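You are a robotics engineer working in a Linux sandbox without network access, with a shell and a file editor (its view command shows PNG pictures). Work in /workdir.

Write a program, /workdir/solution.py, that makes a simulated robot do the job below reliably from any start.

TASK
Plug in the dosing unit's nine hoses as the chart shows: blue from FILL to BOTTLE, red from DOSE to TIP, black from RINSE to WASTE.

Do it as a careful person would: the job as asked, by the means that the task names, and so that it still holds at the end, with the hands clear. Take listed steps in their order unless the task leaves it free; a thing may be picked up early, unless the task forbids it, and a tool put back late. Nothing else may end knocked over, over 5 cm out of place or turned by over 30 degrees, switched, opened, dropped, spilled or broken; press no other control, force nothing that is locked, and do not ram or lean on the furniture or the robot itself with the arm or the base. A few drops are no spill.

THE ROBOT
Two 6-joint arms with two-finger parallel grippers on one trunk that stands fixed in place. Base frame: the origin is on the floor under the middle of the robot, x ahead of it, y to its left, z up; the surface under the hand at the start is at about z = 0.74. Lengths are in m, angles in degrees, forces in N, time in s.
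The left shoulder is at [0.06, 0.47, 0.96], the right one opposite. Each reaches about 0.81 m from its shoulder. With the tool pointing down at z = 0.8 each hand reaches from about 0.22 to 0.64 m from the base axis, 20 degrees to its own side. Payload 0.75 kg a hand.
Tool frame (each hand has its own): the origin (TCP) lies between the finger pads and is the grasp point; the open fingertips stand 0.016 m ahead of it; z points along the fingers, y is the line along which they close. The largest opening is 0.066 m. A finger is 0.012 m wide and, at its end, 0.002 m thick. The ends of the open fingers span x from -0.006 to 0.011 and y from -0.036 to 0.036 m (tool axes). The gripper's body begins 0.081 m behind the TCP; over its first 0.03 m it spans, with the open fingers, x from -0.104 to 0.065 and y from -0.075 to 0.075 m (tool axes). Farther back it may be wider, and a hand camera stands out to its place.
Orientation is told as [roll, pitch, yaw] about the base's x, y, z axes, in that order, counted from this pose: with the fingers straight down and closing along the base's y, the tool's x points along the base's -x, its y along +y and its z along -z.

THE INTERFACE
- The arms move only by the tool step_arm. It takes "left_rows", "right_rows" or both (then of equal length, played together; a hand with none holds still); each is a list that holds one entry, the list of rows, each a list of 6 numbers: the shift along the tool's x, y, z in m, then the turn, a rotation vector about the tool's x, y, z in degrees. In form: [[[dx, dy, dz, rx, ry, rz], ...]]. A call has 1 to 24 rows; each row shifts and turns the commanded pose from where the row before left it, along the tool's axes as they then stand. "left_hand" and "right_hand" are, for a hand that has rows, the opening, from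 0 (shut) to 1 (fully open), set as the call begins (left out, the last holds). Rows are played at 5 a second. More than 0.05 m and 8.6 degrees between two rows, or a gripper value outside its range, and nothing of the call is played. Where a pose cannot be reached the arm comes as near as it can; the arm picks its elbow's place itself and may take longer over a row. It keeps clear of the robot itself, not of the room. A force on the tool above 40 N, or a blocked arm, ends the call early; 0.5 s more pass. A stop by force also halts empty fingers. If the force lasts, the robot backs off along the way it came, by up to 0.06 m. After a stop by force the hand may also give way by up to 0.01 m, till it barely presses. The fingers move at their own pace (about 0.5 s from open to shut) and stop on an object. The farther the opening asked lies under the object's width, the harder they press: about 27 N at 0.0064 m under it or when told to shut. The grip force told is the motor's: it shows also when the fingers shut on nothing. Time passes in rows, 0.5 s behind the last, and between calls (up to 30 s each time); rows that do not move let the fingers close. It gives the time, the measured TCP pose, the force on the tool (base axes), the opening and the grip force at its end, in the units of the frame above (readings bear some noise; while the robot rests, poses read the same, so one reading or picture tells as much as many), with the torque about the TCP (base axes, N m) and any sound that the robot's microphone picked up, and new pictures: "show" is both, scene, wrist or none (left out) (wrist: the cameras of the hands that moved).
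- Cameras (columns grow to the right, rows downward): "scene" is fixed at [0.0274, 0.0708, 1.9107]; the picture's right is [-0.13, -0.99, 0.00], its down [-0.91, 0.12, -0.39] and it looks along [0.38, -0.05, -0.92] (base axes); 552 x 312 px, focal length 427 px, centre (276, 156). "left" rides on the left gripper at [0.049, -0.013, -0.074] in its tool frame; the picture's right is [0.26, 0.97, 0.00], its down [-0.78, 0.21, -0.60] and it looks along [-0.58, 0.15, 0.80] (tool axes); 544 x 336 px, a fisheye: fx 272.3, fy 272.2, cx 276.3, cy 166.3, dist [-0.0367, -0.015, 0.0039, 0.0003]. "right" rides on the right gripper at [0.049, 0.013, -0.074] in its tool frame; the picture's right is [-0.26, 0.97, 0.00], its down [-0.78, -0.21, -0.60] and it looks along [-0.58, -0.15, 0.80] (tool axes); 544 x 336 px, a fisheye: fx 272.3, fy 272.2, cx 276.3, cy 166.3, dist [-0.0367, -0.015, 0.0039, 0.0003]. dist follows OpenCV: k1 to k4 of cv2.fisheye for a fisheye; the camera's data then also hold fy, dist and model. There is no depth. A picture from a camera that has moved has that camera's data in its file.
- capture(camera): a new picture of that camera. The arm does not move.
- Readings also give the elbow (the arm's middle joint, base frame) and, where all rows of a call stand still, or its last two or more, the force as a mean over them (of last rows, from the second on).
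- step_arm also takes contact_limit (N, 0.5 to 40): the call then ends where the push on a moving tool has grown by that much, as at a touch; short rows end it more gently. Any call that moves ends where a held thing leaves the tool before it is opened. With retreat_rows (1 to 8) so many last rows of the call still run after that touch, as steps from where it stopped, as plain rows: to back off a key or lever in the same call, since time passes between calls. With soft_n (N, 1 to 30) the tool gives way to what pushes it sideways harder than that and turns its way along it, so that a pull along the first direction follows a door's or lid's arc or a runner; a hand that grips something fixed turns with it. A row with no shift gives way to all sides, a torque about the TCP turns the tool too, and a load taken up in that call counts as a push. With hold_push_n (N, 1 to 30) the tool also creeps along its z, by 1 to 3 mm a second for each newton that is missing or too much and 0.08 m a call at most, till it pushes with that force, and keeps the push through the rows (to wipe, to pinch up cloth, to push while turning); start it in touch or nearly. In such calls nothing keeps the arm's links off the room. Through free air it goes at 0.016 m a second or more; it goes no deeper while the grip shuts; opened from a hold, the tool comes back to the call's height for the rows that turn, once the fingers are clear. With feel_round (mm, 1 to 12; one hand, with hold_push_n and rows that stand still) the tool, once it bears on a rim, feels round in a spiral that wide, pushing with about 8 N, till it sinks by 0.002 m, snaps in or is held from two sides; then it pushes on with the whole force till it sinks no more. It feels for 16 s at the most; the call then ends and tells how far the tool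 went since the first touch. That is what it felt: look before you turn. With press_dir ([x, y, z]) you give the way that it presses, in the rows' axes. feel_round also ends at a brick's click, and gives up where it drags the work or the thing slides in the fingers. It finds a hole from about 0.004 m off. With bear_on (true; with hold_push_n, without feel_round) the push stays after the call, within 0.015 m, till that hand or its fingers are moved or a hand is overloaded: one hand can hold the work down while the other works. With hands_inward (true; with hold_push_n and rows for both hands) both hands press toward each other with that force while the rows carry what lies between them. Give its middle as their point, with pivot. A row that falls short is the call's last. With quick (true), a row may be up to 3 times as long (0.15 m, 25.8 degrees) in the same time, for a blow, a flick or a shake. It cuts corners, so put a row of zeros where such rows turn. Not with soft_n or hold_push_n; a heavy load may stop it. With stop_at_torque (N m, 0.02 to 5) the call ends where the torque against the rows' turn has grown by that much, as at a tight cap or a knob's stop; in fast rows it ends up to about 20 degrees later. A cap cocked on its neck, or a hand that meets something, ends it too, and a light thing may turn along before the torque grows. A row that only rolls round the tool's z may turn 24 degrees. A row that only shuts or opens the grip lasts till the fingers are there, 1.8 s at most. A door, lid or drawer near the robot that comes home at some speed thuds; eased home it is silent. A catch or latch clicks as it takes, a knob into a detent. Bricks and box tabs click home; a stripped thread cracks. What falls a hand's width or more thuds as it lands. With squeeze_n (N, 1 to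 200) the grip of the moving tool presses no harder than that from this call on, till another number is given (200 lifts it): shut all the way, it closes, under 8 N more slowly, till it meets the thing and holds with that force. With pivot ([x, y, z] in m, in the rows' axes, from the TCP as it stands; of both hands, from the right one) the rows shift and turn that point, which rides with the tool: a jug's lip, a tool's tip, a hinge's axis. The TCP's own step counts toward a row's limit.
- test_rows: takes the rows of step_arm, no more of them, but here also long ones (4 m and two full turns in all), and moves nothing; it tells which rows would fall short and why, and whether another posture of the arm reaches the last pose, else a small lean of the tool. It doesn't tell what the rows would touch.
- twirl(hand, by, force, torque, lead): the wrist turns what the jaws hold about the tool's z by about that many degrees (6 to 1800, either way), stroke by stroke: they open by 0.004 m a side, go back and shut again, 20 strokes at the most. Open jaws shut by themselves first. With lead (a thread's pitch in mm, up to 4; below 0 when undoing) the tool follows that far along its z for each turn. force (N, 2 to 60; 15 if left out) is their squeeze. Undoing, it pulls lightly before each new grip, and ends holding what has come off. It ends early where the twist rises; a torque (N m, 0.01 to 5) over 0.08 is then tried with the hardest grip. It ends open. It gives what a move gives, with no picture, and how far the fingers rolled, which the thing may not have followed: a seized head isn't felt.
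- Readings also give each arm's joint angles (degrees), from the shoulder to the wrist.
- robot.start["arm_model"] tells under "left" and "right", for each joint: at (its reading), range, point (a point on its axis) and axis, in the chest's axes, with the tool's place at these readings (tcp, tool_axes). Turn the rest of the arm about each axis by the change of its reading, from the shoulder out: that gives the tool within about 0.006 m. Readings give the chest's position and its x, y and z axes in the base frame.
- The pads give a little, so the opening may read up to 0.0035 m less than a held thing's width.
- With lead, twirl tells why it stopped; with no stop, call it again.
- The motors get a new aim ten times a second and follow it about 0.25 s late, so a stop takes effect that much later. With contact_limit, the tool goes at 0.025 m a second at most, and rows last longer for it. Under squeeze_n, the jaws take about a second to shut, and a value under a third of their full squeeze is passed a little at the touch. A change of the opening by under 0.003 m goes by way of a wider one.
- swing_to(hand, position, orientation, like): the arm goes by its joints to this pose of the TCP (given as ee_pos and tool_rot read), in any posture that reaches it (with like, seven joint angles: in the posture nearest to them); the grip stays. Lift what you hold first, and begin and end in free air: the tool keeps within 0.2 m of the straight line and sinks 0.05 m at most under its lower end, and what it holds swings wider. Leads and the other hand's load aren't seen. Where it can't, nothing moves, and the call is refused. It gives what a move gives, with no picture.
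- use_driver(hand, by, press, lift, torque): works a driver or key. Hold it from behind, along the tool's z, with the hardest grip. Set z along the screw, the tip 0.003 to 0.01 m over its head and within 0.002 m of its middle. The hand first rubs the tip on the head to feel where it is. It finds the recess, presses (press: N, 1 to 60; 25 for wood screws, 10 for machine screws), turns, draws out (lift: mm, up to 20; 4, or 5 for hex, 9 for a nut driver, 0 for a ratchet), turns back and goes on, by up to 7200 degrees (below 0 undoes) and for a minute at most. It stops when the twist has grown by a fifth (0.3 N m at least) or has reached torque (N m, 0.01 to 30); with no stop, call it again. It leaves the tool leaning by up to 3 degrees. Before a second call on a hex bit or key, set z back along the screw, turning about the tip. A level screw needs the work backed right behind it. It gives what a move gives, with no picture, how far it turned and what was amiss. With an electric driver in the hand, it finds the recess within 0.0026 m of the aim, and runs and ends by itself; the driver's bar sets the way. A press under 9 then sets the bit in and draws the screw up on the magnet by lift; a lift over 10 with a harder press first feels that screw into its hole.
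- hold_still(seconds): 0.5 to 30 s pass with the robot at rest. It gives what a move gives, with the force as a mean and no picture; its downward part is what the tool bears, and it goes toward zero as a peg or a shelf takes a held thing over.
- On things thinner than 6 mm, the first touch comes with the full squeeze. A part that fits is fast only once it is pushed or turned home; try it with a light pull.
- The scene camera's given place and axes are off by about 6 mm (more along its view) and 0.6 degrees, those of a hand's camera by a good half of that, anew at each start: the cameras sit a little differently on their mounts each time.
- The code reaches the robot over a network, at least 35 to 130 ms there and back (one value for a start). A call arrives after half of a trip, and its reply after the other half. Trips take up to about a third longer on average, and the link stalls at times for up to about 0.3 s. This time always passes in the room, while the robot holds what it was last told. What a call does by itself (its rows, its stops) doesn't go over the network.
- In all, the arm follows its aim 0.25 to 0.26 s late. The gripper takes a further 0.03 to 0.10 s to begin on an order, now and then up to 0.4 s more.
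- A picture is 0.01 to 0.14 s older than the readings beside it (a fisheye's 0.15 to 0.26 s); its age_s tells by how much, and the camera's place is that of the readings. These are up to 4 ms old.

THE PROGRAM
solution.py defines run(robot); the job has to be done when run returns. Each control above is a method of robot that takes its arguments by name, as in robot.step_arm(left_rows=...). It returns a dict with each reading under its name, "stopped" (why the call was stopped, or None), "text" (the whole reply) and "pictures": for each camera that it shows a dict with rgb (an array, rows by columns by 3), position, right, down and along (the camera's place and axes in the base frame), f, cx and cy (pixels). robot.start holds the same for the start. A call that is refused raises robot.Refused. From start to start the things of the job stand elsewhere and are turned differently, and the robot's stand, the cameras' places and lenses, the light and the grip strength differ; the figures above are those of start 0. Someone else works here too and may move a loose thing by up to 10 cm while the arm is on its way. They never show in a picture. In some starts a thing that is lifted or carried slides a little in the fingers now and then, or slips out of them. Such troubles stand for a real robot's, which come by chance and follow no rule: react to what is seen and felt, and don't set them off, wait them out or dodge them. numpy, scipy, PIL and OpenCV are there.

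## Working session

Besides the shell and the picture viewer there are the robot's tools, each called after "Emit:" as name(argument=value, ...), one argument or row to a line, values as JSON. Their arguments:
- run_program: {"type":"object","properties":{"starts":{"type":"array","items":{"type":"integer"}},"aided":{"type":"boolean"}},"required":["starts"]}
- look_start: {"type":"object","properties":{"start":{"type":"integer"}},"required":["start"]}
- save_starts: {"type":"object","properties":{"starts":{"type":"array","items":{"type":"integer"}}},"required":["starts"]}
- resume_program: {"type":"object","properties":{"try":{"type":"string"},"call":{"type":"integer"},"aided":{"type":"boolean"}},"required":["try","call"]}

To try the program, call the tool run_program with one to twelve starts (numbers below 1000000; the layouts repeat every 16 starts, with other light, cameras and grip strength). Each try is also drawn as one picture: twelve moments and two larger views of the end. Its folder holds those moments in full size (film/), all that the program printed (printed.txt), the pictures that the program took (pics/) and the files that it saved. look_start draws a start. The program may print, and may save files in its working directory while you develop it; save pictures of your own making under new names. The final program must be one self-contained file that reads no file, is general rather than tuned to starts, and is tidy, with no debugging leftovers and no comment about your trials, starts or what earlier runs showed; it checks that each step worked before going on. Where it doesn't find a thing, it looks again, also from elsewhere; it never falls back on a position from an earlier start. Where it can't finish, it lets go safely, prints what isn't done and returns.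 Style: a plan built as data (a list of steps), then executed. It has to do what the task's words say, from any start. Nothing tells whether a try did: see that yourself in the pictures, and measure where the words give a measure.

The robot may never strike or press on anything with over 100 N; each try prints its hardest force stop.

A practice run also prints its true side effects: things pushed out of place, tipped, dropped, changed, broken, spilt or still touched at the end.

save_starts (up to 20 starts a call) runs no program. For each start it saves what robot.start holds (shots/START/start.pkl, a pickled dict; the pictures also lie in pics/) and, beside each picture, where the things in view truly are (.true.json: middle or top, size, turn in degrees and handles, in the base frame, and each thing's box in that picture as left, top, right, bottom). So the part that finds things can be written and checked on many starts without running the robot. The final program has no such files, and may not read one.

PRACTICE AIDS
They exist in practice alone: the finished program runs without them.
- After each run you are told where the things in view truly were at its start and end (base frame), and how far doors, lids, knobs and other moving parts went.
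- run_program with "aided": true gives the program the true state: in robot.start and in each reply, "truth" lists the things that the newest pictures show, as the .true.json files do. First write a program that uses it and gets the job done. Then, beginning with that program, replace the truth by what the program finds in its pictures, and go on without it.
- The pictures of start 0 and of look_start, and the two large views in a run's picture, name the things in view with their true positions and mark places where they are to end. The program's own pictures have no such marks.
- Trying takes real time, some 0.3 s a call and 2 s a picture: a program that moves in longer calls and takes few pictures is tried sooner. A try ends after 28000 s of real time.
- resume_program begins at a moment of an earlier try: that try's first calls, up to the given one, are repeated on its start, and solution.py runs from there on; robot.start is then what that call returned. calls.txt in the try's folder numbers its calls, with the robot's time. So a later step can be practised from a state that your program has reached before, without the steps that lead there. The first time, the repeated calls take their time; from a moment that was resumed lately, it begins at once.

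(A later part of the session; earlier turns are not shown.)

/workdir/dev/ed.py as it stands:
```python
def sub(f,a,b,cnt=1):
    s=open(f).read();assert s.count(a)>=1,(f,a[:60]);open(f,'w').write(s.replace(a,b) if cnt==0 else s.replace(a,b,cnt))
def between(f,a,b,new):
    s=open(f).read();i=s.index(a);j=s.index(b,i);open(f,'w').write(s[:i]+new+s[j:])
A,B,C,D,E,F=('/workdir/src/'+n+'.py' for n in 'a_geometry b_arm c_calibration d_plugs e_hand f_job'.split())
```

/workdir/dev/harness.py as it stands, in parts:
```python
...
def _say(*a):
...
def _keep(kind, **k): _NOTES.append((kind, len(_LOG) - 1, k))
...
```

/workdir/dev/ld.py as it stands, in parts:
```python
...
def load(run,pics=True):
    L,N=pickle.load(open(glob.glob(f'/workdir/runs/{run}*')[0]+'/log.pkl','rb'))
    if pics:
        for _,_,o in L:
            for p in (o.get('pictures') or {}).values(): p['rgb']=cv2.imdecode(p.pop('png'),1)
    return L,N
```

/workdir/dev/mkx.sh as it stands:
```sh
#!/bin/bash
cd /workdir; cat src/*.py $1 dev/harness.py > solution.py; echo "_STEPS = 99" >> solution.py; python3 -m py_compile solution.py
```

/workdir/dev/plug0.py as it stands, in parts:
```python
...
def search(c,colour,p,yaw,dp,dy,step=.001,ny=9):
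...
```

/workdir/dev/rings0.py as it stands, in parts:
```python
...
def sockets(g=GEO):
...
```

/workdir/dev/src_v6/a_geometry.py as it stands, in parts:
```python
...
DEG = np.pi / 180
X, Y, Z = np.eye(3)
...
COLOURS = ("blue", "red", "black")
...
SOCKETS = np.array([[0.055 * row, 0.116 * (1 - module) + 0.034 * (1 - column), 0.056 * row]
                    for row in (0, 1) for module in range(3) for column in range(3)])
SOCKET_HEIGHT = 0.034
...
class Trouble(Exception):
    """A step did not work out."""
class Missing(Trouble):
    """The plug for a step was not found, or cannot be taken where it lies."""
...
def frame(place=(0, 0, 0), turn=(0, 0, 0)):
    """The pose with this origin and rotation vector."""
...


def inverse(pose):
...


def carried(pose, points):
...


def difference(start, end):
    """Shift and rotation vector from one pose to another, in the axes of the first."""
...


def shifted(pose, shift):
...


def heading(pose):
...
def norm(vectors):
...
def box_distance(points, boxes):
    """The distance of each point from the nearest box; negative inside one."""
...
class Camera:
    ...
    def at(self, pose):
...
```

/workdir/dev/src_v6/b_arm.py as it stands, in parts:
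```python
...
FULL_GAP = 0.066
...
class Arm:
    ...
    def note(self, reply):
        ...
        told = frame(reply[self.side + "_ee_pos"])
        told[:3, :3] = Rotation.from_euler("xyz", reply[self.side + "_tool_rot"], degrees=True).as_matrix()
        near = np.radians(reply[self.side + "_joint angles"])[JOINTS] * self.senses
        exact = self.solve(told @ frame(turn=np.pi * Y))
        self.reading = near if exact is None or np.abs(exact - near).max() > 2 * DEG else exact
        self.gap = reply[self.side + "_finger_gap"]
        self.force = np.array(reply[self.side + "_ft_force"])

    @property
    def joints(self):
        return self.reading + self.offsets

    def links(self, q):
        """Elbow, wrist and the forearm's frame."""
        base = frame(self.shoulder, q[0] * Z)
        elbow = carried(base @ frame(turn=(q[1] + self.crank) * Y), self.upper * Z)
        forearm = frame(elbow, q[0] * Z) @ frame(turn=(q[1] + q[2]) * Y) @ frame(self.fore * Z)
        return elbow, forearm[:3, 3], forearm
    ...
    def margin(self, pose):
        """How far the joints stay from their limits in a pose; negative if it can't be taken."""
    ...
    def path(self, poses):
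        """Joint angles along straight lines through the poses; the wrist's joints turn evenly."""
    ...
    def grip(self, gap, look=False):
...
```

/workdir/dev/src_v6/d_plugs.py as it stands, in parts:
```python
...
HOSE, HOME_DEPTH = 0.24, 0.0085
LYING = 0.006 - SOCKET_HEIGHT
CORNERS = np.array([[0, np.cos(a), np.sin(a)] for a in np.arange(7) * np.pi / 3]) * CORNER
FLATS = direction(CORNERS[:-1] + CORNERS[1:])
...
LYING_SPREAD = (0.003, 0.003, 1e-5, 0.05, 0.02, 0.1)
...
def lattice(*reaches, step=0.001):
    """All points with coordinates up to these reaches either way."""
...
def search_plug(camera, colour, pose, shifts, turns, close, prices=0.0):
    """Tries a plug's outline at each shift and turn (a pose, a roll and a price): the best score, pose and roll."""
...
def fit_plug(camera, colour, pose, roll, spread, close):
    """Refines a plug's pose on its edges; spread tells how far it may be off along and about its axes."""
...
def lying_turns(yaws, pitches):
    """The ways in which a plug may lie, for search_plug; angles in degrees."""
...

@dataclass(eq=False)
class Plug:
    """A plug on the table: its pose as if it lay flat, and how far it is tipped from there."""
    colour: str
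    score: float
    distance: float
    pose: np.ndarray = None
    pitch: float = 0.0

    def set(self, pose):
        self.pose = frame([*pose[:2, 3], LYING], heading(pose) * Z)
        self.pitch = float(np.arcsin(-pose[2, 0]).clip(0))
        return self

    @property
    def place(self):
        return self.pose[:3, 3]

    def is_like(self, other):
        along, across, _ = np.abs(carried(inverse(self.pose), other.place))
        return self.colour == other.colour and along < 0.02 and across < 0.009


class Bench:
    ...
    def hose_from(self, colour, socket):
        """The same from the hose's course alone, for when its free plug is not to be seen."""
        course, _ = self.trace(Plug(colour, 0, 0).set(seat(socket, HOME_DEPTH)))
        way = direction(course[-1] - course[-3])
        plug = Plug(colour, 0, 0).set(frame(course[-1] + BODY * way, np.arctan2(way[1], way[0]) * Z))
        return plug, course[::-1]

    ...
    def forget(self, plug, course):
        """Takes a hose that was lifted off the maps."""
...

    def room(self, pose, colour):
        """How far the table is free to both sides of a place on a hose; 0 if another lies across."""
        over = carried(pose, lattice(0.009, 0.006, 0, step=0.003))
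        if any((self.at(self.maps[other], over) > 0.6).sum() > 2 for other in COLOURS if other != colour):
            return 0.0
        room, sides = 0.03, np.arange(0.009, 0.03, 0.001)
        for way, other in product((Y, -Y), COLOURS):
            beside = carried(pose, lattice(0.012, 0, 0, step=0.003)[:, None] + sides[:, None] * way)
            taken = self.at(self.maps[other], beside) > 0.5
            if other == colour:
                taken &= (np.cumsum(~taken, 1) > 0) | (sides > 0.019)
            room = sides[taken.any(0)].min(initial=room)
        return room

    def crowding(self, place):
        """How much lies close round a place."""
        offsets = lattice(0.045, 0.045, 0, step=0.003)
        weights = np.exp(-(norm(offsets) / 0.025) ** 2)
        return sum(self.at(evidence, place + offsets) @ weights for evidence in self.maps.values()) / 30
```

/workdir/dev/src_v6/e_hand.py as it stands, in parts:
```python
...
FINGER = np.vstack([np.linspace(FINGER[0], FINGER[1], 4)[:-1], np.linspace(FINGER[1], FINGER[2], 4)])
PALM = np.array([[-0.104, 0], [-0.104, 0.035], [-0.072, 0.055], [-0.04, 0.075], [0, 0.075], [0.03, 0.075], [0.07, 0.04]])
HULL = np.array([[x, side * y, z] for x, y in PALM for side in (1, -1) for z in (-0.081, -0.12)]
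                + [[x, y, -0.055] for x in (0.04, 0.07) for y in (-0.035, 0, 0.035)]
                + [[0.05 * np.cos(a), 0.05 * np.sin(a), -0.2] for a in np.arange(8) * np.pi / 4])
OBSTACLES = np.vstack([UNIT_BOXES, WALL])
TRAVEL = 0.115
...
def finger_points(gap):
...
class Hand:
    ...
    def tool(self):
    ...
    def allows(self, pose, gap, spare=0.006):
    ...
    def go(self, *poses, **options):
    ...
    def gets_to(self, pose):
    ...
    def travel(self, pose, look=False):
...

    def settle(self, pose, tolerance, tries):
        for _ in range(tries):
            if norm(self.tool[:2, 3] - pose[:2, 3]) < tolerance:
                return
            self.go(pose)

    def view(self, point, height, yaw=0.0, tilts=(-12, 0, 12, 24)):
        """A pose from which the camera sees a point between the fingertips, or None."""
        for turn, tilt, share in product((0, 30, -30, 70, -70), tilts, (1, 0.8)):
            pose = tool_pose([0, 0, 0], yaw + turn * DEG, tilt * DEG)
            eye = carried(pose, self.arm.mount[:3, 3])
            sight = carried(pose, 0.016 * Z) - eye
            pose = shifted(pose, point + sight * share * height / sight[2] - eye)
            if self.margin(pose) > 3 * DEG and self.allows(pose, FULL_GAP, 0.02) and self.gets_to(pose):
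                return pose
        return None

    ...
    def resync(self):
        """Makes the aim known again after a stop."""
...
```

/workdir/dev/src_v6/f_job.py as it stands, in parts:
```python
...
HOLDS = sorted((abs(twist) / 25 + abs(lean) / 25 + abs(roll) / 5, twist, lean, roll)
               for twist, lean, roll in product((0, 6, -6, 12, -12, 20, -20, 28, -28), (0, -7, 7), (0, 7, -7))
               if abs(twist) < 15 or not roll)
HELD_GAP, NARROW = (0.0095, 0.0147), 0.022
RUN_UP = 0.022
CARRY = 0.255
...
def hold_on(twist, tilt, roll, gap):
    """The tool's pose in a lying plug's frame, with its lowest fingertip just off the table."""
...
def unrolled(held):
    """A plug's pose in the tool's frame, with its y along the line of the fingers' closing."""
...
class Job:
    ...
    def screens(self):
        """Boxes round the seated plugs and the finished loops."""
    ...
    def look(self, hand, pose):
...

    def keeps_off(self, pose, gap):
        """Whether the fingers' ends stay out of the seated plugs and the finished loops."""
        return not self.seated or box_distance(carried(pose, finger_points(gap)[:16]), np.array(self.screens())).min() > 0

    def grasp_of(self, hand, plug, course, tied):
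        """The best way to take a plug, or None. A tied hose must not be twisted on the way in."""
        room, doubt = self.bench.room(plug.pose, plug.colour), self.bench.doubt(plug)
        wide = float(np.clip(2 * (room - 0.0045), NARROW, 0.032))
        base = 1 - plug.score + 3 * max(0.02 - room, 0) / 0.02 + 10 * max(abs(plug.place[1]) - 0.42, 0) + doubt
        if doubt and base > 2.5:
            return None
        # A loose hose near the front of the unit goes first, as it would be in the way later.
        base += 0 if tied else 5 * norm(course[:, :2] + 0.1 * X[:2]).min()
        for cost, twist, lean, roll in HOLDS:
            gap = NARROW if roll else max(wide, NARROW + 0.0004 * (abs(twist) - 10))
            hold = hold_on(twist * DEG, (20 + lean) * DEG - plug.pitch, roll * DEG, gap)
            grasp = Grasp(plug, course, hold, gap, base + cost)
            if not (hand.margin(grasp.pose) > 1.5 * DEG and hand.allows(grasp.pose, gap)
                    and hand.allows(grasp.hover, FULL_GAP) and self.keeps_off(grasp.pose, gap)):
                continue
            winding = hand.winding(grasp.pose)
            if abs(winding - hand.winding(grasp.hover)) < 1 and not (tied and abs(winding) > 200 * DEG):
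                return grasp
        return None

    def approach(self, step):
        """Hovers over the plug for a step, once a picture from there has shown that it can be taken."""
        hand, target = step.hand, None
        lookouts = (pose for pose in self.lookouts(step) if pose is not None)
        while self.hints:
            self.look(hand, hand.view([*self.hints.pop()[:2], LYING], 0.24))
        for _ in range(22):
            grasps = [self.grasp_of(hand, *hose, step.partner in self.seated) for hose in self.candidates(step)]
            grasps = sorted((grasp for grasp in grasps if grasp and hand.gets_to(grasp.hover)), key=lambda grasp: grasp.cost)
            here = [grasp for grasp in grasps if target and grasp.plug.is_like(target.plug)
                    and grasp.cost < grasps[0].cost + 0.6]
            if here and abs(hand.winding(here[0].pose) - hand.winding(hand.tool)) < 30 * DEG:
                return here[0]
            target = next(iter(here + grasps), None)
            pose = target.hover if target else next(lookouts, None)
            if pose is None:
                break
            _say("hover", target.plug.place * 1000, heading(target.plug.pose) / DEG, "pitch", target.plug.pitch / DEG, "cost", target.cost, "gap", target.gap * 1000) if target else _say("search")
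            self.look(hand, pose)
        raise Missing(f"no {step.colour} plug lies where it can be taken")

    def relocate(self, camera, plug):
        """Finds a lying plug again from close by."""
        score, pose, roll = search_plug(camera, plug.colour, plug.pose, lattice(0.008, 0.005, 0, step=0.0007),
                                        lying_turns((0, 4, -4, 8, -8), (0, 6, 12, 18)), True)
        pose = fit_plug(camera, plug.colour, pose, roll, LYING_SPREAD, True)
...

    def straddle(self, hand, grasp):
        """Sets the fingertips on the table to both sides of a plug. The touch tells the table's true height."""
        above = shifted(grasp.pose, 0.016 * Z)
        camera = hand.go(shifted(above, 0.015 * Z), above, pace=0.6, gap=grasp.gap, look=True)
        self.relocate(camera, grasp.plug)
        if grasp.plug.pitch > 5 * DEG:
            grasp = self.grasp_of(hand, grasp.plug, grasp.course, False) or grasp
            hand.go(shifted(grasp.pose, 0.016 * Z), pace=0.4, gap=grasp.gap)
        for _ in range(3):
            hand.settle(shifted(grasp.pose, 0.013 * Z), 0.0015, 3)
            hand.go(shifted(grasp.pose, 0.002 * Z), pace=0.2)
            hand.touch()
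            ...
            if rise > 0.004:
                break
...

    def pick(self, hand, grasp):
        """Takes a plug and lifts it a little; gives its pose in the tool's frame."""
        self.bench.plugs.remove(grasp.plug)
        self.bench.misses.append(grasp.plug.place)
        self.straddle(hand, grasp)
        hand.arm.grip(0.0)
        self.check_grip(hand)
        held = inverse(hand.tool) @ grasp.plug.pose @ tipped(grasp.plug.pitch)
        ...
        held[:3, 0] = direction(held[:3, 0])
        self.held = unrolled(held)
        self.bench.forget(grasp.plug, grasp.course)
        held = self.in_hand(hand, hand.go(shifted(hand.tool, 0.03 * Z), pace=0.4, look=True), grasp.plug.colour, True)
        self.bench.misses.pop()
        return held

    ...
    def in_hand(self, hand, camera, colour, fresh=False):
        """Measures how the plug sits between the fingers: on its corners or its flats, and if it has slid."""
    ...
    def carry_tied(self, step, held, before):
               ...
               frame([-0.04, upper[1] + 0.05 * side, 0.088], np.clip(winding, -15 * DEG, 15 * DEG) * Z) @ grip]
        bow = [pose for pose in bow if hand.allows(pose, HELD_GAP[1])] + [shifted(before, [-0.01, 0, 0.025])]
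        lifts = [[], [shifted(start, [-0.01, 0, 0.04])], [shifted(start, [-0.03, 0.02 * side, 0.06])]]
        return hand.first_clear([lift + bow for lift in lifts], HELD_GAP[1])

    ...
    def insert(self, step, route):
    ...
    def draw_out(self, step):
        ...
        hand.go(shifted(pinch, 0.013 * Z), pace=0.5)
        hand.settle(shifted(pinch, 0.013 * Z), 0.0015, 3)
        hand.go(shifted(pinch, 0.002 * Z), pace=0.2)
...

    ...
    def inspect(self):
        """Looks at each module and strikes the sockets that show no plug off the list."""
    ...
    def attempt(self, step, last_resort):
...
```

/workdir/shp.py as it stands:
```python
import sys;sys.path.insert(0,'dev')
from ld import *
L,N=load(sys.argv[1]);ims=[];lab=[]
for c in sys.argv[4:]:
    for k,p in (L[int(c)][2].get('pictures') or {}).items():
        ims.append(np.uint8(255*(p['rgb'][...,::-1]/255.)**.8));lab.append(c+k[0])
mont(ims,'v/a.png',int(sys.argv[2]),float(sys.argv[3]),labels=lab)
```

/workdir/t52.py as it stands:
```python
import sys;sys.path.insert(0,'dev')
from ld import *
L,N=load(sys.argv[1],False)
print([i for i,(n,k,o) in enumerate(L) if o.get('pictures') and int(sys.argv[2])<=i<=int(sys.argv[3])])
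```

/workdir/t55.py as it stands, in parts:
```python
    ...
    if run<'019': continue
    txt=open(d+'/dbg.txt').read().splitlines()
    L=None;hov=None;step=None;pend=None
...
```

```bash
cd /workdir && python3 - <<'E'
import sys; sys.path.insert(0,'dev')
from ed import *
# hull
between(E,'HULL = np.array','OBSTACLES =','''HULL = np.array([[x, share * (np.interp(x, *PALM.T) + 0.007), z] for x in np.linspace(-0.104, 0.07, 13)
                 for z, count in ((-0.079, 9), (-0.12, 2)) for share in np.linspace(-1, 1, count)]
                + [[x, y, -0.055] for x in (0.04, 0.07) for y in (-0.035, 0, 0.035)]
                + [[0.05 * np.cos(a), 0.05 * np.sin(a), -0.2] for a in np.arange(8) * np.pi / 4])
''')
between(E,'PALM = np.array','HULL =','''PALM = np.array([[-0.104, 0.035], [-0.072, 0.055], [-0.04, 0.075], [0.03, 0.075], [0.07, 0.04]])
''')
between(E,'    def settle(self','    def view(self','''    def settle(self, pose):
        """Corrects what friction leaves of the way to a pose."""
        for _ in range(3):
            if norm((self.tool[:3, 3] - pose[:3, 3]) * [1, 1, 0.6]) < 0.0015:
                return
            if self.arm.force[2] > 11:
                raise Trouble(f"the {self.arm.side} hand has met something")
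            self.go(pose)

''')
sub(F,'''        hand.settle(shifted(pinch, 0.013 * Z), 0.0015, 3)''','''        hand.settle(shifted(pinch, 0.013 * Z))''')
# plugs
sub(D,'''LYING = 0.006 - SOCKET_HEIGHT
''','''# Heights of a plug that lies on the table, and on the ledge between the rows of sockets.
LYING, LEDGE = 0.006 - SOCKET_HEIGHT, 0.031
''')
sub(D,'''    """A plug on the table: its pose as if it lay flat, and how far it is tipped from there."""
    colour: str
    score: float
    distance: float
''','''    """A lying plug: its pose as if it lay flat, and how far it is tipped from there."""
    colour: str
    score: float = 0.0
    distance: float = 0.0
    level: float = LYING
''')
sub(D,'frame([*pose[:2, 3], LYING], heading(pose) * Z)','frame([*pose[:2, 3], self.level], heading(pose) * Z)')
sub(D,'Plug(colour, 0, 0)','Plug(colour)',0)
between(D,'    def room(self','    def crowding','''    def free_sides(self, pose, colour):
        """How far the table is free to the left and to the right (rows) along a plug or a piece of hose."""
        sides = np.arange(7, 31) / 1000
        points = carried(pose, lattice(0.012, 0, 0, step=0.003)[:, None] + np.array([Y, -Y])[:, None, None] * sides[:, None])
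        taken = sides == sides[-1]
        for other in COLOURS:
            filled = self.at(self.maps[other], points) > 0.5
            taken = taken | filled & ((other != colour) | (np.cumsum(~filled, -1) > 0) | (sides > 0.019))
        return sides[taken.argmax(-1)]

    def room(self, pose, colour):
        """The least of that; 0 if another hose lies across."""
        over = carried(pose, lattice(0.009, 0.006, 0, step=0.003))
        if any((self.at(self.maps[other], over) > 0.6).sum() > 2 for other in COLOURS if other != colour):
            return 0.0
        return self.free_sides(pose, colour).min()

''')
# job
sub(F,'''@dataclass
class Grasp:
    plug: Plug
    course: np.ndarray
    hold: np.ndarray
    gap: float
    cost: float
''','''@dataclass
class Grasp:
    """A way to take a plug. If another hose lies against it, away is the side (1 left, -1 right) to draw it to."""
    plug: Plug
    course: np.ndarray
    hold: np.ndarray
    gap: float
    cost: float
    away: int
''')
sub(F,'''    @property
    def hover(self):''','''    def aside(self, shift, height):
        return self.plug.pose @ shifted(self.hold, [0, self.away * shift, height])

    @property
    def hover(self):''')
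sub(F,'''HELD_GAP, NARROW = (0.0095, 0.0147), 0.022
''','''HELD_GAP, NARROW, RAKE = (0.0095, 0.0147), 0.022, 0.013
''')
between(F,'    def keeps_off(self','    def approach(self','''    def keeps_off(self, pose, gap):
        """Whether the fingers' ends stay out of the seated plugs and, on the table, of the finished loops."""
        boxes = np.array(self.screens()[:len(self.seated) if pose[2, 3] > 0.02 else None])
        return not self.seated or box_distance(carried(pose, finger_points(gap)[:16]), boxes).min() > 0

    def grasp_of(self, hand, plug, course, tied):
        """The best way to take a plug, or None. A tied hose must not be twisted on the way in."""
        room, doubt = self.bench.room(plug.pose, plug.colour), self.bench.doubt(plug)
        free, on_ledge = self.bench.free_sides(plug.pose, plug.colour), plug.level == LEDGE
        against = (free < 0.0125).sum(1) > 3
        wide = NARROW if on_ledge else float(np.clip(2 * (room - 0.0045), NARROW, 0.032))
        base = 1 - plug.score + 3 * max(0.02 - room, 0) / 0.02 + 10 * max(abs(plug.place[1]) - 0.42, 0) + doubt
        if doubt and base > 2.5 + 2 * against.any() or (against & (free.min(1)[::-1] < 0.024)).any():
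            return None
        # A loose hose near the front of the unit goes first, as it would be in the way later.
        base += 0 if tied else 5 * norm(course[:, :2] + 0.1 * X[:2]).min()
        for cost, twist, lean, roll in HOLDS:
            gap = NARROW if roll else max(wide, NARROW + 0.0004 * (abs(twist) - 10))
            hold = hold_on(twist * DEG, (20 + lean) * DEG - plug.pitch, roll * DEG, gap)
            grasp = Grasp(plug, course, hold, gap, base + cost, int(against[1]) - int(against[0]))
            poses = [grasp.aside(shift, 0.009 * on_ledge) for shift in (0, RAKE)[:1 + abs(grasp.away)]]
            if not (all(hand.margin(pose) > 1.5 * DEG and hand.allows(pose, gap) and self.keeps_off(pose, gap)
                        for pose in poses) and hand.allows(grasp.hover, FULL_GAP)):
                continue
            winding = hand.winding(grasp.pose)
            if abs(winding - hand.winding(grasp.hover)) < 1 and not (tied and abs(winding) > 200 * DEG):
                return grasp
        return None

    def ledge_grasp(self, step):
        """Searches the ledge for the free plug of a tied hose; the way to take it there, or None."""
        hand, place = step.hand, frame([0.018, SOCKETS[[step.socket, step.partner], 1].mean(), LEDGE])
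        pose = hand.view(place[:3, 3], 0.15, 0, (12, 20, 5))
        if pose is None:
            return None
        camera = hand.travel(pose, look=True)
        score, pose, roll = search_plug(camera, step.colour, place, lattice(0.018, 0.075, 0, step=0.0015),
                                        lying_turns(range(-70, 71, 10), (0, 15)), False)
        plug = Plug(step.colour, score, level=LEDGE).set(fit_plug(camera, step.colour, pose, roll, LYING_SPREAD, False))
        _say("ledge", score, plug.place * 1000, heading(plug.pose) / DEG, plug.pitch / DEG)
        _keep("ledge", side=hand.arm.side, pose=camera.pose, plug=plug.pose)
        grasp = self.grasp_of(hand, plug, self.bench.hose_from(step.colour, step.partner)[1], True)
        return grasp if score > 0.5 and grasp and hand.gets_to(grasp.hover) else None

''')
sub(F,'''            self.look(hand, pose)
        raise Missing(f"no {step.colour} plug lies where it can be taken")
''','''            self.look(hand, pose)
        grasp = self.ledge_grasp(step) if step.partner in self.seated else None
        if grasp is None:
            raise Missing(f"no {step.colour} plug lies where it can be taken")
        hand.travel(grasp.hover)
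        return grasp
''')
sub(F,'''"gap", target.gap * 1000) if target''','''"gap", target.gap * 1000, "away", target.away) if target''')
sub(F,'''    def straddle(self, hand, grasp):''','''    def rake(self, hand, grasp):
        """Sets one fingertip between a plug and what lies against it, and draws the plug away over the hose."""
        for shift, height in ((0.004, 0.015), (0.004, 0.0065), (RAKE, 0.0065)):
            hand.go(grasp.aside(shift, height), pace=0.2)
            _say("    rake", (carried(inverse(grasp.plug.pose), hand.tool[:3, 3]) - grasp.hold[:3, 3]) * 1000, hand.arm.force)
            hand.settle(grasp.aside(shift, height))
            _say("    rake", (carried(inverse(grasp.plug.pose), hand.tool[:3, 3]) - grasp.hold[:3, 3]) * 1000, hand.arm.force)
        grasp.plug.pose = grasp.plug.pose @ frame(grasp.away * RAKE * Y)
        grasp.away = 0

    def straddle(self, hand, grasp):''')
sub(F,'''            hand.settle(shifted(grasp.pose, 0.013 * Z), 0.0015, 3)
''','''            if grasp.away:
                self.rake(hand, grasp)
            else:
                hand.settle(shifted(grasp.pose, 0.013 * Z))
''')
sub(F,'''        self.bench.plugs.remove(grasp.plug)
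''','''        self.bench.plugs = [plug for plug in self.bench.plugs if plug is not grasp.plug]
''')
sub(F,'''        self.straddle(hand, grasp)
        hand.arm.grip(0.0)
''','''        tight, lift = grasp.away, [-0.02 * (grasp.plug.level == LEDGE), 0, 0.03]
        self.straddle(hand, grasp)
        hand.arm.grip(0.0)
''')
sub(F,'''        self.held = unrolled(held)
        self.bench.forget(grasp.plug, grasp.course)
        held = self.in_hand(hand, hand.go(shifted(hand.tool, 0.03 * Z), pace=0.4, look=True), grasp.plug.colour, True)
''','''        self.held = expected = unrolled(held)
        self.bench.forget(grasp.plug, grasp.course)
        held = self.in_hand(hand, hand.go(shifted(hand.tool, lift), pace=0.4, look=True), grasp.plug.colour, True)
        if tight and abs(difference(expected, held)[2]) > 0.0022:
            raise Trouble("another hose is wedged in the fingers")
''')
sub(F,'''        bow = [pose for pose in bow if hand.allows(pose, HELD_GAP[1])] + [shifted(before, [-0.01, 0, 0.025])]
''','''        bow = [pose for pose in bow if start[2, 3] < LEDGE + 0.01 and hand.allows(pose, HELD_GAP[1])]
        bow.append(shifted(before, [-0.01, 0, 0.025]))
''')
E
cat > dev/mkres.py <<'E'
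"""mkres.py OUT RUN:CALL[:nsteps] ... -> experiment that continues from logged moments (picked by the start's time)"""
import sys,re,glob,pickle,base64,zlib;sys.path.insert(0,'/workdir/dev')
from ld import *
states={}
for arg in sys.argv[2:]:
    run,call,*rest=arg.split(':'); call=int(call)
    L,N=load(run,False); st=dict(L[0][2]); st['pictures']={k:{a:b for a,b in p.items() if a!='png'} for k,p in st['pictures'].items()}
    st={k:v for k,v in st.items() if k!='text'}
    dbg=open(glob.glob(f'/workdir/runs/{run}*')[0]+'/dbg.txt').read()
    plan=eval(re.search(r'plan (\[.*?\)\]) \[',dbg)[1])
    arms={}
    for side in ('left','right'):
        c,k=[(c,k) for kind,c,k in N if kind=='look' and k['side']==side and (c<=call or side=='right' and c<40)][-1]
        lead=[k for kind,cc,k in N if kind=='lead' and cc==c][-1]
        arms[side]=dict(reply={a:b for a,b in L[c][2].items() if a not in('pictures','text')},q=lead['q'],tool=k['tool'],pose=k['pose'])
    seated=[k['socket'] for kind,c,k in N if kind=='home' and c<=call]
    states[round(L[call][2]['time'],1)]=dict(start=st,arms=arms,plan=plan,seated=seated,n=int(rest[0]) if rest else 1,name=arg)
blob=base64.b64encode(zlib.compress(pickle.dumps(states))).decode()
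open(sys.argv[1],'w').write('''

import pickle, base64, zlib
_STATES = pickle.loads(zlib.decompress(base64.b64decode("%s")))
def run(robot):
    now = robot.start
    st = _STATES[min(_STATES, key=lambda t: abs(t - now["time"]))]
    _say("resumed", st["name"], now["time"])
    robot.start = st["start"]
    job = Job(robot)
    for hand in job.hands:
        arm, a = hand.arm, st["arms"][hand.arm.side]
        arm.note(a["reply"]); arm.offsets = a["q"] - arm.reading
        job.calibration.unit = arm.pose() @ inverse(a["tool"]); arm.mount = inverse(a["tool"]) @ a["pose"]
        arm.note(now); arm.aim = arm.reading; arm.synced = False
    plan = st["plan"]
    for m in range(3):
        job.chart[m] = {c: tuple(next(s %% 3 for s, col, _ in plan if col == c and s %% 9 // 3 == m and (s > 8) == up) for up in (False, True)) for c in COLOURS}
    job.hand_for = lambda m, c: job.hands[next(h for s, col, h in plan if col == c and s // 3 == m) == "r"]
    steps = job.plan()
    order = [s for s, _, _ in plan]; steps.sort(key=lambda s: order.index(s.socket))
    job.partners = {a: b for step in steps for a, b in ((step.socket, step.partner), (step.partner, step.socket))}
    job.seated = {s.socket: s.colour for s in steps if s.socket in st["seated"]}
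    todo = [s for s in steps if s.socket not in job.seated][:st["n"]]
    job.busy = todo[0].hand
    job.busy.resync()
    for last in (False, True):
        for step in todo:
            if step.socket not in job.seated:
                job.attempt(step, last)
    job.inspect()
    print("left:", [str(s) for s in todo if s.socket not in job.seated])
''' % blob)
E
for x in 019_start25:586 019_start28:379 019_start28:611 020_start0:763 023_start43:562 021_start33:525 021_start46:664 023_start38:560; do r=${x%:*}; c=${x#*:}; echo $x; grep -B5 "^\[$c .*relocate" runs/$r*/dbg.txt | grep "====" | cut -c1-170; done; python3 dev/names.py; tail -n +570 runs/023_start38*/calls.txt | head -3; ls runs/023_start38
```

```text
019_start25:586
[583 971.8] ===== black hose into ACID RINSE left
019_start28:379
019_start28:611
020_start0:763
023_start43:562
[558 910.3] ===== black hose into ACID RINSE left
021_start33:525
[519 865.7] ===== black hose into ACID RINSE left
021_start46:664
023_start38:560
[558 936.2] ===== blue hose into ACID FILL left
undefined {} {}
unused []
570 964.6 s step_arm
571 967.3 s step_arm
572 968.3 s step_arm
calls.txt
dbg.txt
film
film.png
log.pkl
pics
printed.txt
solution.py
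```

```bash
cd /workdir && for x in 019_start28:379 019_start28:611 020_start0:763 021_start46:664; do r=${x%:*}; c=${x#*:}; echo $x; grep -B12 "^\[$c .*relocate" runs/$r*/dbg.txt | grep "====" | cut -c1-170; done; grep -n "=====\|TROUBLE" runs/020_start0/dbg.txt | sed -n 14,24p
```

```text
019_start28:379
019_start28:611
[595 1018.5] ===== black hose into ACID RINSE left
020_start0:763
021_start46:664
320:[386 800.2] ===== red hose into HARDNESS TIP right
353:[421 854.5] ===== black hose into HARDNESS WASTE right
386:[456 918.7] ===== blue hose into HARDNESS FILL right
397:[471 951.1] TROUBLE forced drop
413:[494 1033.7] TROUBLE no blue plug lies where it can be taken
414:[494 1033.7] ===== red hose into HARDNESS DOSE right
425:[508 1057.5] TROUBLE forced drop
452:[539 1106.8] ===== black hose into HARDNESS RINSE right
462:[552 1134.0] TROUBLE forced drop
494:[589 1186.6] ===== blue hose into HARDNESS FILL right
502:[600 1237.6] TROUBLE the plug is no longer where it lay
```

```bash
cd /workdir && grep "=====" runs/019_start28/dbg.txt | sed -n 10,13p; grep "=====" runs/020_start0/dbg.txt | grep RINSE;  grep "=====" runs/021_start46/dbg.txt | grep "ACID RINSE"; grep -A8 "ACID RINSE" runs/020_start0/dbg.txt | cut -c1-150 | head -40
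```

```text
[353 619.4] ===== blue hose into HARDNESS FILL right
[394 709.9] ===== red hose into HARDNESS DOSE right
[421 753.2] ===== black hose into HARDNESS RINSE right
[454 798.5] ===== blue hose into HARDNESS FILL right
[298 652.8] ===== black hose into ALKALI RINSE right
[539 1106.8] ===== black hose into HARDNESS RINSE right
[737 1523.5] ===== black hose into ACID RINSE left
[628 1279.8] ===== black hose into ACID RINSE left
[737 1523.5] ===== black hose into ACID RINSE left
[737 1523.5] search
[739 1533.4] hover [-145.88  238.04  -28.  ] 102.45 pitch 0.0 cost 0.23 gap 32.0
[743 1552.3]   relocate [ 0.71  0.07 -0.  ] [-0.06  1.    0.42] 0.48
[747 1556.2]     touch 0.0 [-3.9  4.1  2.5]
[748 1557.0]     touch -0.4 [-3.4  5.   3.6]
[749 1557.9]     touch -1.6 [-4.8  6.1  5.2]
[750 1558.7]     touch -1.6 [-4.1  4.3  6.8]
[751 1559.7]   down -0.7 [-0.59  1.24  0.  ] [-0.1 -0.5  0.6]
```

```bash
cd /workdir && python3 dev/mkres.py dev/x8.py 023_start38:558:2 019_start25:583 023_start43:558 021_start33:519 019_start28:595:3 019_start28:394:3 023_start38:597 020_start0:889 023_start62:483 && dev/mkx.sh dev/x8.py && ls -la solution.py
```

```text
-rw-r--r-- 1 agent agent 122495 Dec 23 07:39 solution.py
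```

Emit:
resume_program(
  try="023_start38",
  call=558,
)

```text
start 38: the program ran to its end; ended at 1106 s after 99 calls; force stops 0; side effects: none; picture: runs/024_start38/film.png
truly, at the start (base frame, m): blue hose middle [0.513, 0.155, 0.743]; blue hose plug middle [0.394, 0.138, 0.746], turned 173.0 degrees; blue hose plug middle [0.632, 0.172, 0.746], turned -153.0 degrees; blue hose middle [0.51, -0.379, 0.743]; blue hose plug middle [0.39, -0.365, 0.746], turned 159.0 degrees; blue hose plug middle [0.629, -0.392, 0.746], turned -167.0 degrees; blue hose middle [0.554, 0.251, 0.745]; blue hose plug middle [0.434, 0.252, 0.746], turned 177.0 degrees; blue hose plug middle [0.674, 0.256, 0.746], turned -151.0 degrees; red hose middle [0.526, -0.535, 0.743]; red hose plug middle [0.406, -0.529, 0.746], turned 171.0 degrees; red hose plug middle [0.646, -0.541, 0.746], turned -172.0 degrees; red hose middle [0.399, 0.283, 0.743]; red hose plug middle [0.284, 0.246, 0.746], turned -122.0 degrees; red hose plug middle [0.514, 0.317, 0.746], turned -102.0 degrees; red hose middle [0.454, -0.253, 0.743]
truly, at the end (base frame, m): blue hose middle [0.43, 0.071, 0.795]; blue hose plug middle [0.463, 0.041, 0.775], turned -121.0 degrees; blue hose plug middle [0.518, 0.075, 0.832], turned -88.0 degrees; blue hose middle [0.435, -0.201, 0.805]; blue hose plug middle [0.518, -0.157, 0.831], turned -93.0 degrees; blue hose plug middle [0.463, -0.225, 0.775], turned -24.0 degrees; blue hose middle [0.431, -0.029, 0.796]; blue hose plug middle [0.463, -0.041, 0.776], turned 92.0 degrees; blue hose plug middle [0.518, -0.041, 0.831], turned -84.0 degrees; red hose middle [0.43, -0.202, 0.795]; red hose plug middle [0.463, -0.191, 0.776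], turned 140.0 degrees; red hose plug middle [0.518, -0.191, 0.831], turned 86.0 degrees; red hose middle [0.434, 0.074, 0.806]; red hose plug middle [0.518, 0.041, 0.831], turned 93.0 degrees; red hose plug middle [0.463, 0.075, 0.776], turned 133.0 degrees; red hose middle [0.432, -0.104, 0.802]
blue hose into ACID FILL: the plug sits too askew in the fingers
left: []
```

```bash
cd /workdir && grep -v "touch\|steer\|push" runs/024_start38*/dbg.txt | cut -c1-170; python3 t52.py 024_start38 0 60
```

```text
[0 936.2] resumed 023_start38:558:2 936.2
[1 937.1] ===== blue hose into ACID FILL left
[1 937.1] search
[2 942.1] search
[5 957.0] hover [-137.43  283.42  -28.  ] 95.56 pitch 0.01 cost 1.52 gap 22.0 away -1
[9 975.1]   relocate [0.49 0.18 0.  ] [-5.52  1.45  0.43] 0.44
[10 976.2]     rake [-2.26 -6.39 14.99] [-2.8  2.7  2.4]
[11 976.9]     rake [-0.43 -4.83 14.37] [ 4.5 -5.1 -5. ]
[12 977.9]     rake [ 1.67 -2.91  7.08] [ 0.8 -0.6  2.5]
[13 978.7]     rake [ 0.69 -3.66  5.62] [-4.3  4.5  2.1]
[14 979.7]     rake [ -2.05 -13.54   6.73] [-5.1  5.6  2.2]
[17 982.0]     rake [  0.08 -13.41   5.81] [-2.1  3.6  2.7]
[25 988.5]   down -0.18 [ 0.14 -1.35  0.  ] [ 2.  -1.9 -0.5]
[27 992.3]   held [5.31 0.05 7.53] off [-6.52  0.05  1.8  -1.61  0.52 -0.11] scores 0.37 0.46 SLID 11.5
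[27 992.3] TROUBLE the plug sits too askew in the fingers
[33 1005.4] hover [-126.95  278.22  -28.  ] 88.12 pitch 0.82 cost 0.81 gap 22.0 away 0
[35 1014.6]   relocate [-1.1  -0.36  1.22] [ 5.32  4.15 -0.68] 0.45
[42 1020.7]   down -0.77 [-3.44 -1.47 -0.  ] [-2.4  1.4  1.9]
[44 1024.4]   held [-3.86  0.3   9.12] off [-0.27  0.3   3.27  4.36 -0.57  0.25] scores 0.35 0.42 SLID 11.2
[45 1029.4]   align 19 [0.39 0.31 0.61]
[45 1029.4]   held [-3.94  0.39  9.14] off [ 0.08  0.09  0.02  2.14 -0.51  0.21] scores 0.33 0.35  11.2
[46 1031.9]   align 20 [0.21 0.21 0.81]
[46 1031.9]   held [-3.92  0.34  9.1 ] off [ 0.04  0.05  0.04  1.8  -0.61  0.2 ] scores 0.33 0.35  11.2
[64 1048.6]   seated ['heard: snap']
[64 1048.6] ===== red hose into ACID DOSE left
[64 1048.6] hover [-153.97  306.55  -28.  ] 101.74 pitch 0.02 cost 0.09 gap 32.0 away 0
[66 1057.7]   relocate [1.25 0.11 0.  ] [-8.26 -0.41  0.27] 0.48
[72 1063.0]   down -0.6 [-0.15 -0.35 -0.  ] [-3.9  2.3 -0.2]
[74 1066.7]   held [ 1.17 -0.02  9.07] off [-2.55 -0.02  2.75 -3.86  1.67  0.01] scores 0.37 0.48 SLID 11.2
[76 1074.1]   align 21 [0.27 0.12 0.52]
[76 1074.1]   held [1.15 0.05 9.1 ] off [ 0.03  0.07 -0.02 -3.17 -0.46  0.19] scores 0.41 0.42  11.2
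[77 1075.6]   align 23 [0.86 0.17 0.39]
[77 1075.6]   held [1.03 0.03 9.18] off [ 0.18  0.05 -0.06 -3.39 -0.58  0.15] scores 0.4 0.41  11.2
[95 1092.7]   seated ['heard: snap', 'heard: snap']
[96 1095.1] inspect 0 0.3 True
[96 1095.1] inspect 1 0.13 True
[96 1095.1] inspect 2 0.38 True
[96 1095.1] inspect 9 0.26 True
[96 1095.1] inspect 10 0.34 True
[96 1095.1] inspect 11 0.42 True
[97 1097.9] inspect 3 0.17 True
[97 1097.9] inspect 4 0.45 True
[97 1097.9] inspect 5 0.31 True
[97 1097.9] inspect 12 0.07 True
[97 1097.9] inspect 13 0.1 True
[97 1097.9] inspect 14 0.43 True
[99 1106.3] inspect 6 0.44 True
[99 1106.3] inspect 7 0.29 True
[99 1106.3] inspect 8 0.25 True
[99 1106.3] inspect 15 0.28 True
[99 1106.3] inspect 16 0.24 True
[99 1106.3] inspect 17 0.54 True
[99 1106.3] wall 247.8 cpu 9.42
[2, 5, 8, 9, 27, 33, 34, 35, 44, 45, 46]
```

```bash
cd /workdir && python3 shp.py 024_start38 3 1.3 9 27 34 35 44 74; sed -n 6,26p runs/024_start38*/dbg.txt | cut -c1-150
```

```text
[9 975.1]   relocate [0.49 0.18 0.  ] [-5.52  1.45  0.43] 0.44
[10 976.2]     rake [-2.26 -6.39 14.99] [-2.8  2.7  2.4]
[11 976.9]     rake [-0.43 -4.83 14.37] [ 4.5 -5.1 -5. ]
[12 977.9]     rake [ 1.67 -2.91  7.08] [ 0.8 -0.6  2.5]
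[13 978.7]     rake [ 0.69 -3.66  5.62] [-4.3  4.5  2.1]
[14 979.7]     rake [ -2.05 -13.54   6.73] [-5.1  5.6  2.2]
[17 982.0]     rake [  0.08 -13.41   5.81] [-2.1  3.6  2.7]
[18 982.9]     touch 0.0 [-5.1  5.2  2.1]
[19 983.6]     touch -0.51 [-3.7  3.8  3.5]
[20 984.4]     touch -1.81 [-3.   3.1  2.5]
[21 985.2]     touch -3.31 [-4.3  4.5  2.3]
[22 986.0]     touch -3.89 [-2.2  3.7  5.2]
[23 986.8]     touch -3.99 [-4.3  4.7  6. ]
[24 987.5]     touch -3.99 [-6.3  5.7 10.4]
[25 988.5]   down -0.18 [ 0.14 -1.35  0.  ] [ 2.  -1.9 -0.5]
[27 992.3]   held [5.31 0.05 7.53] off [-6.52  0.05  1.8  -1.61  0.52 -0.11] scores 0.37 0.46 SLID 11.5
[27 992.3] TROUBLE the plug sits too askew in the fingers
[33 1005.4] hover [-126.95  278.22  -28.  ] 88.12 pitch 0.82 cost 0.81 gap 22.0 away 0
[35 1014.6]   relocate [-1.1  -0.36  1.22] [ 5.32  4.15 -0.68] 0.45
[37 1016.6]     touch 0.0 [-3.1  4.4  2.8]
[38 1017.4]     touch -0.75 [-1.8  2.3  2.9]
```

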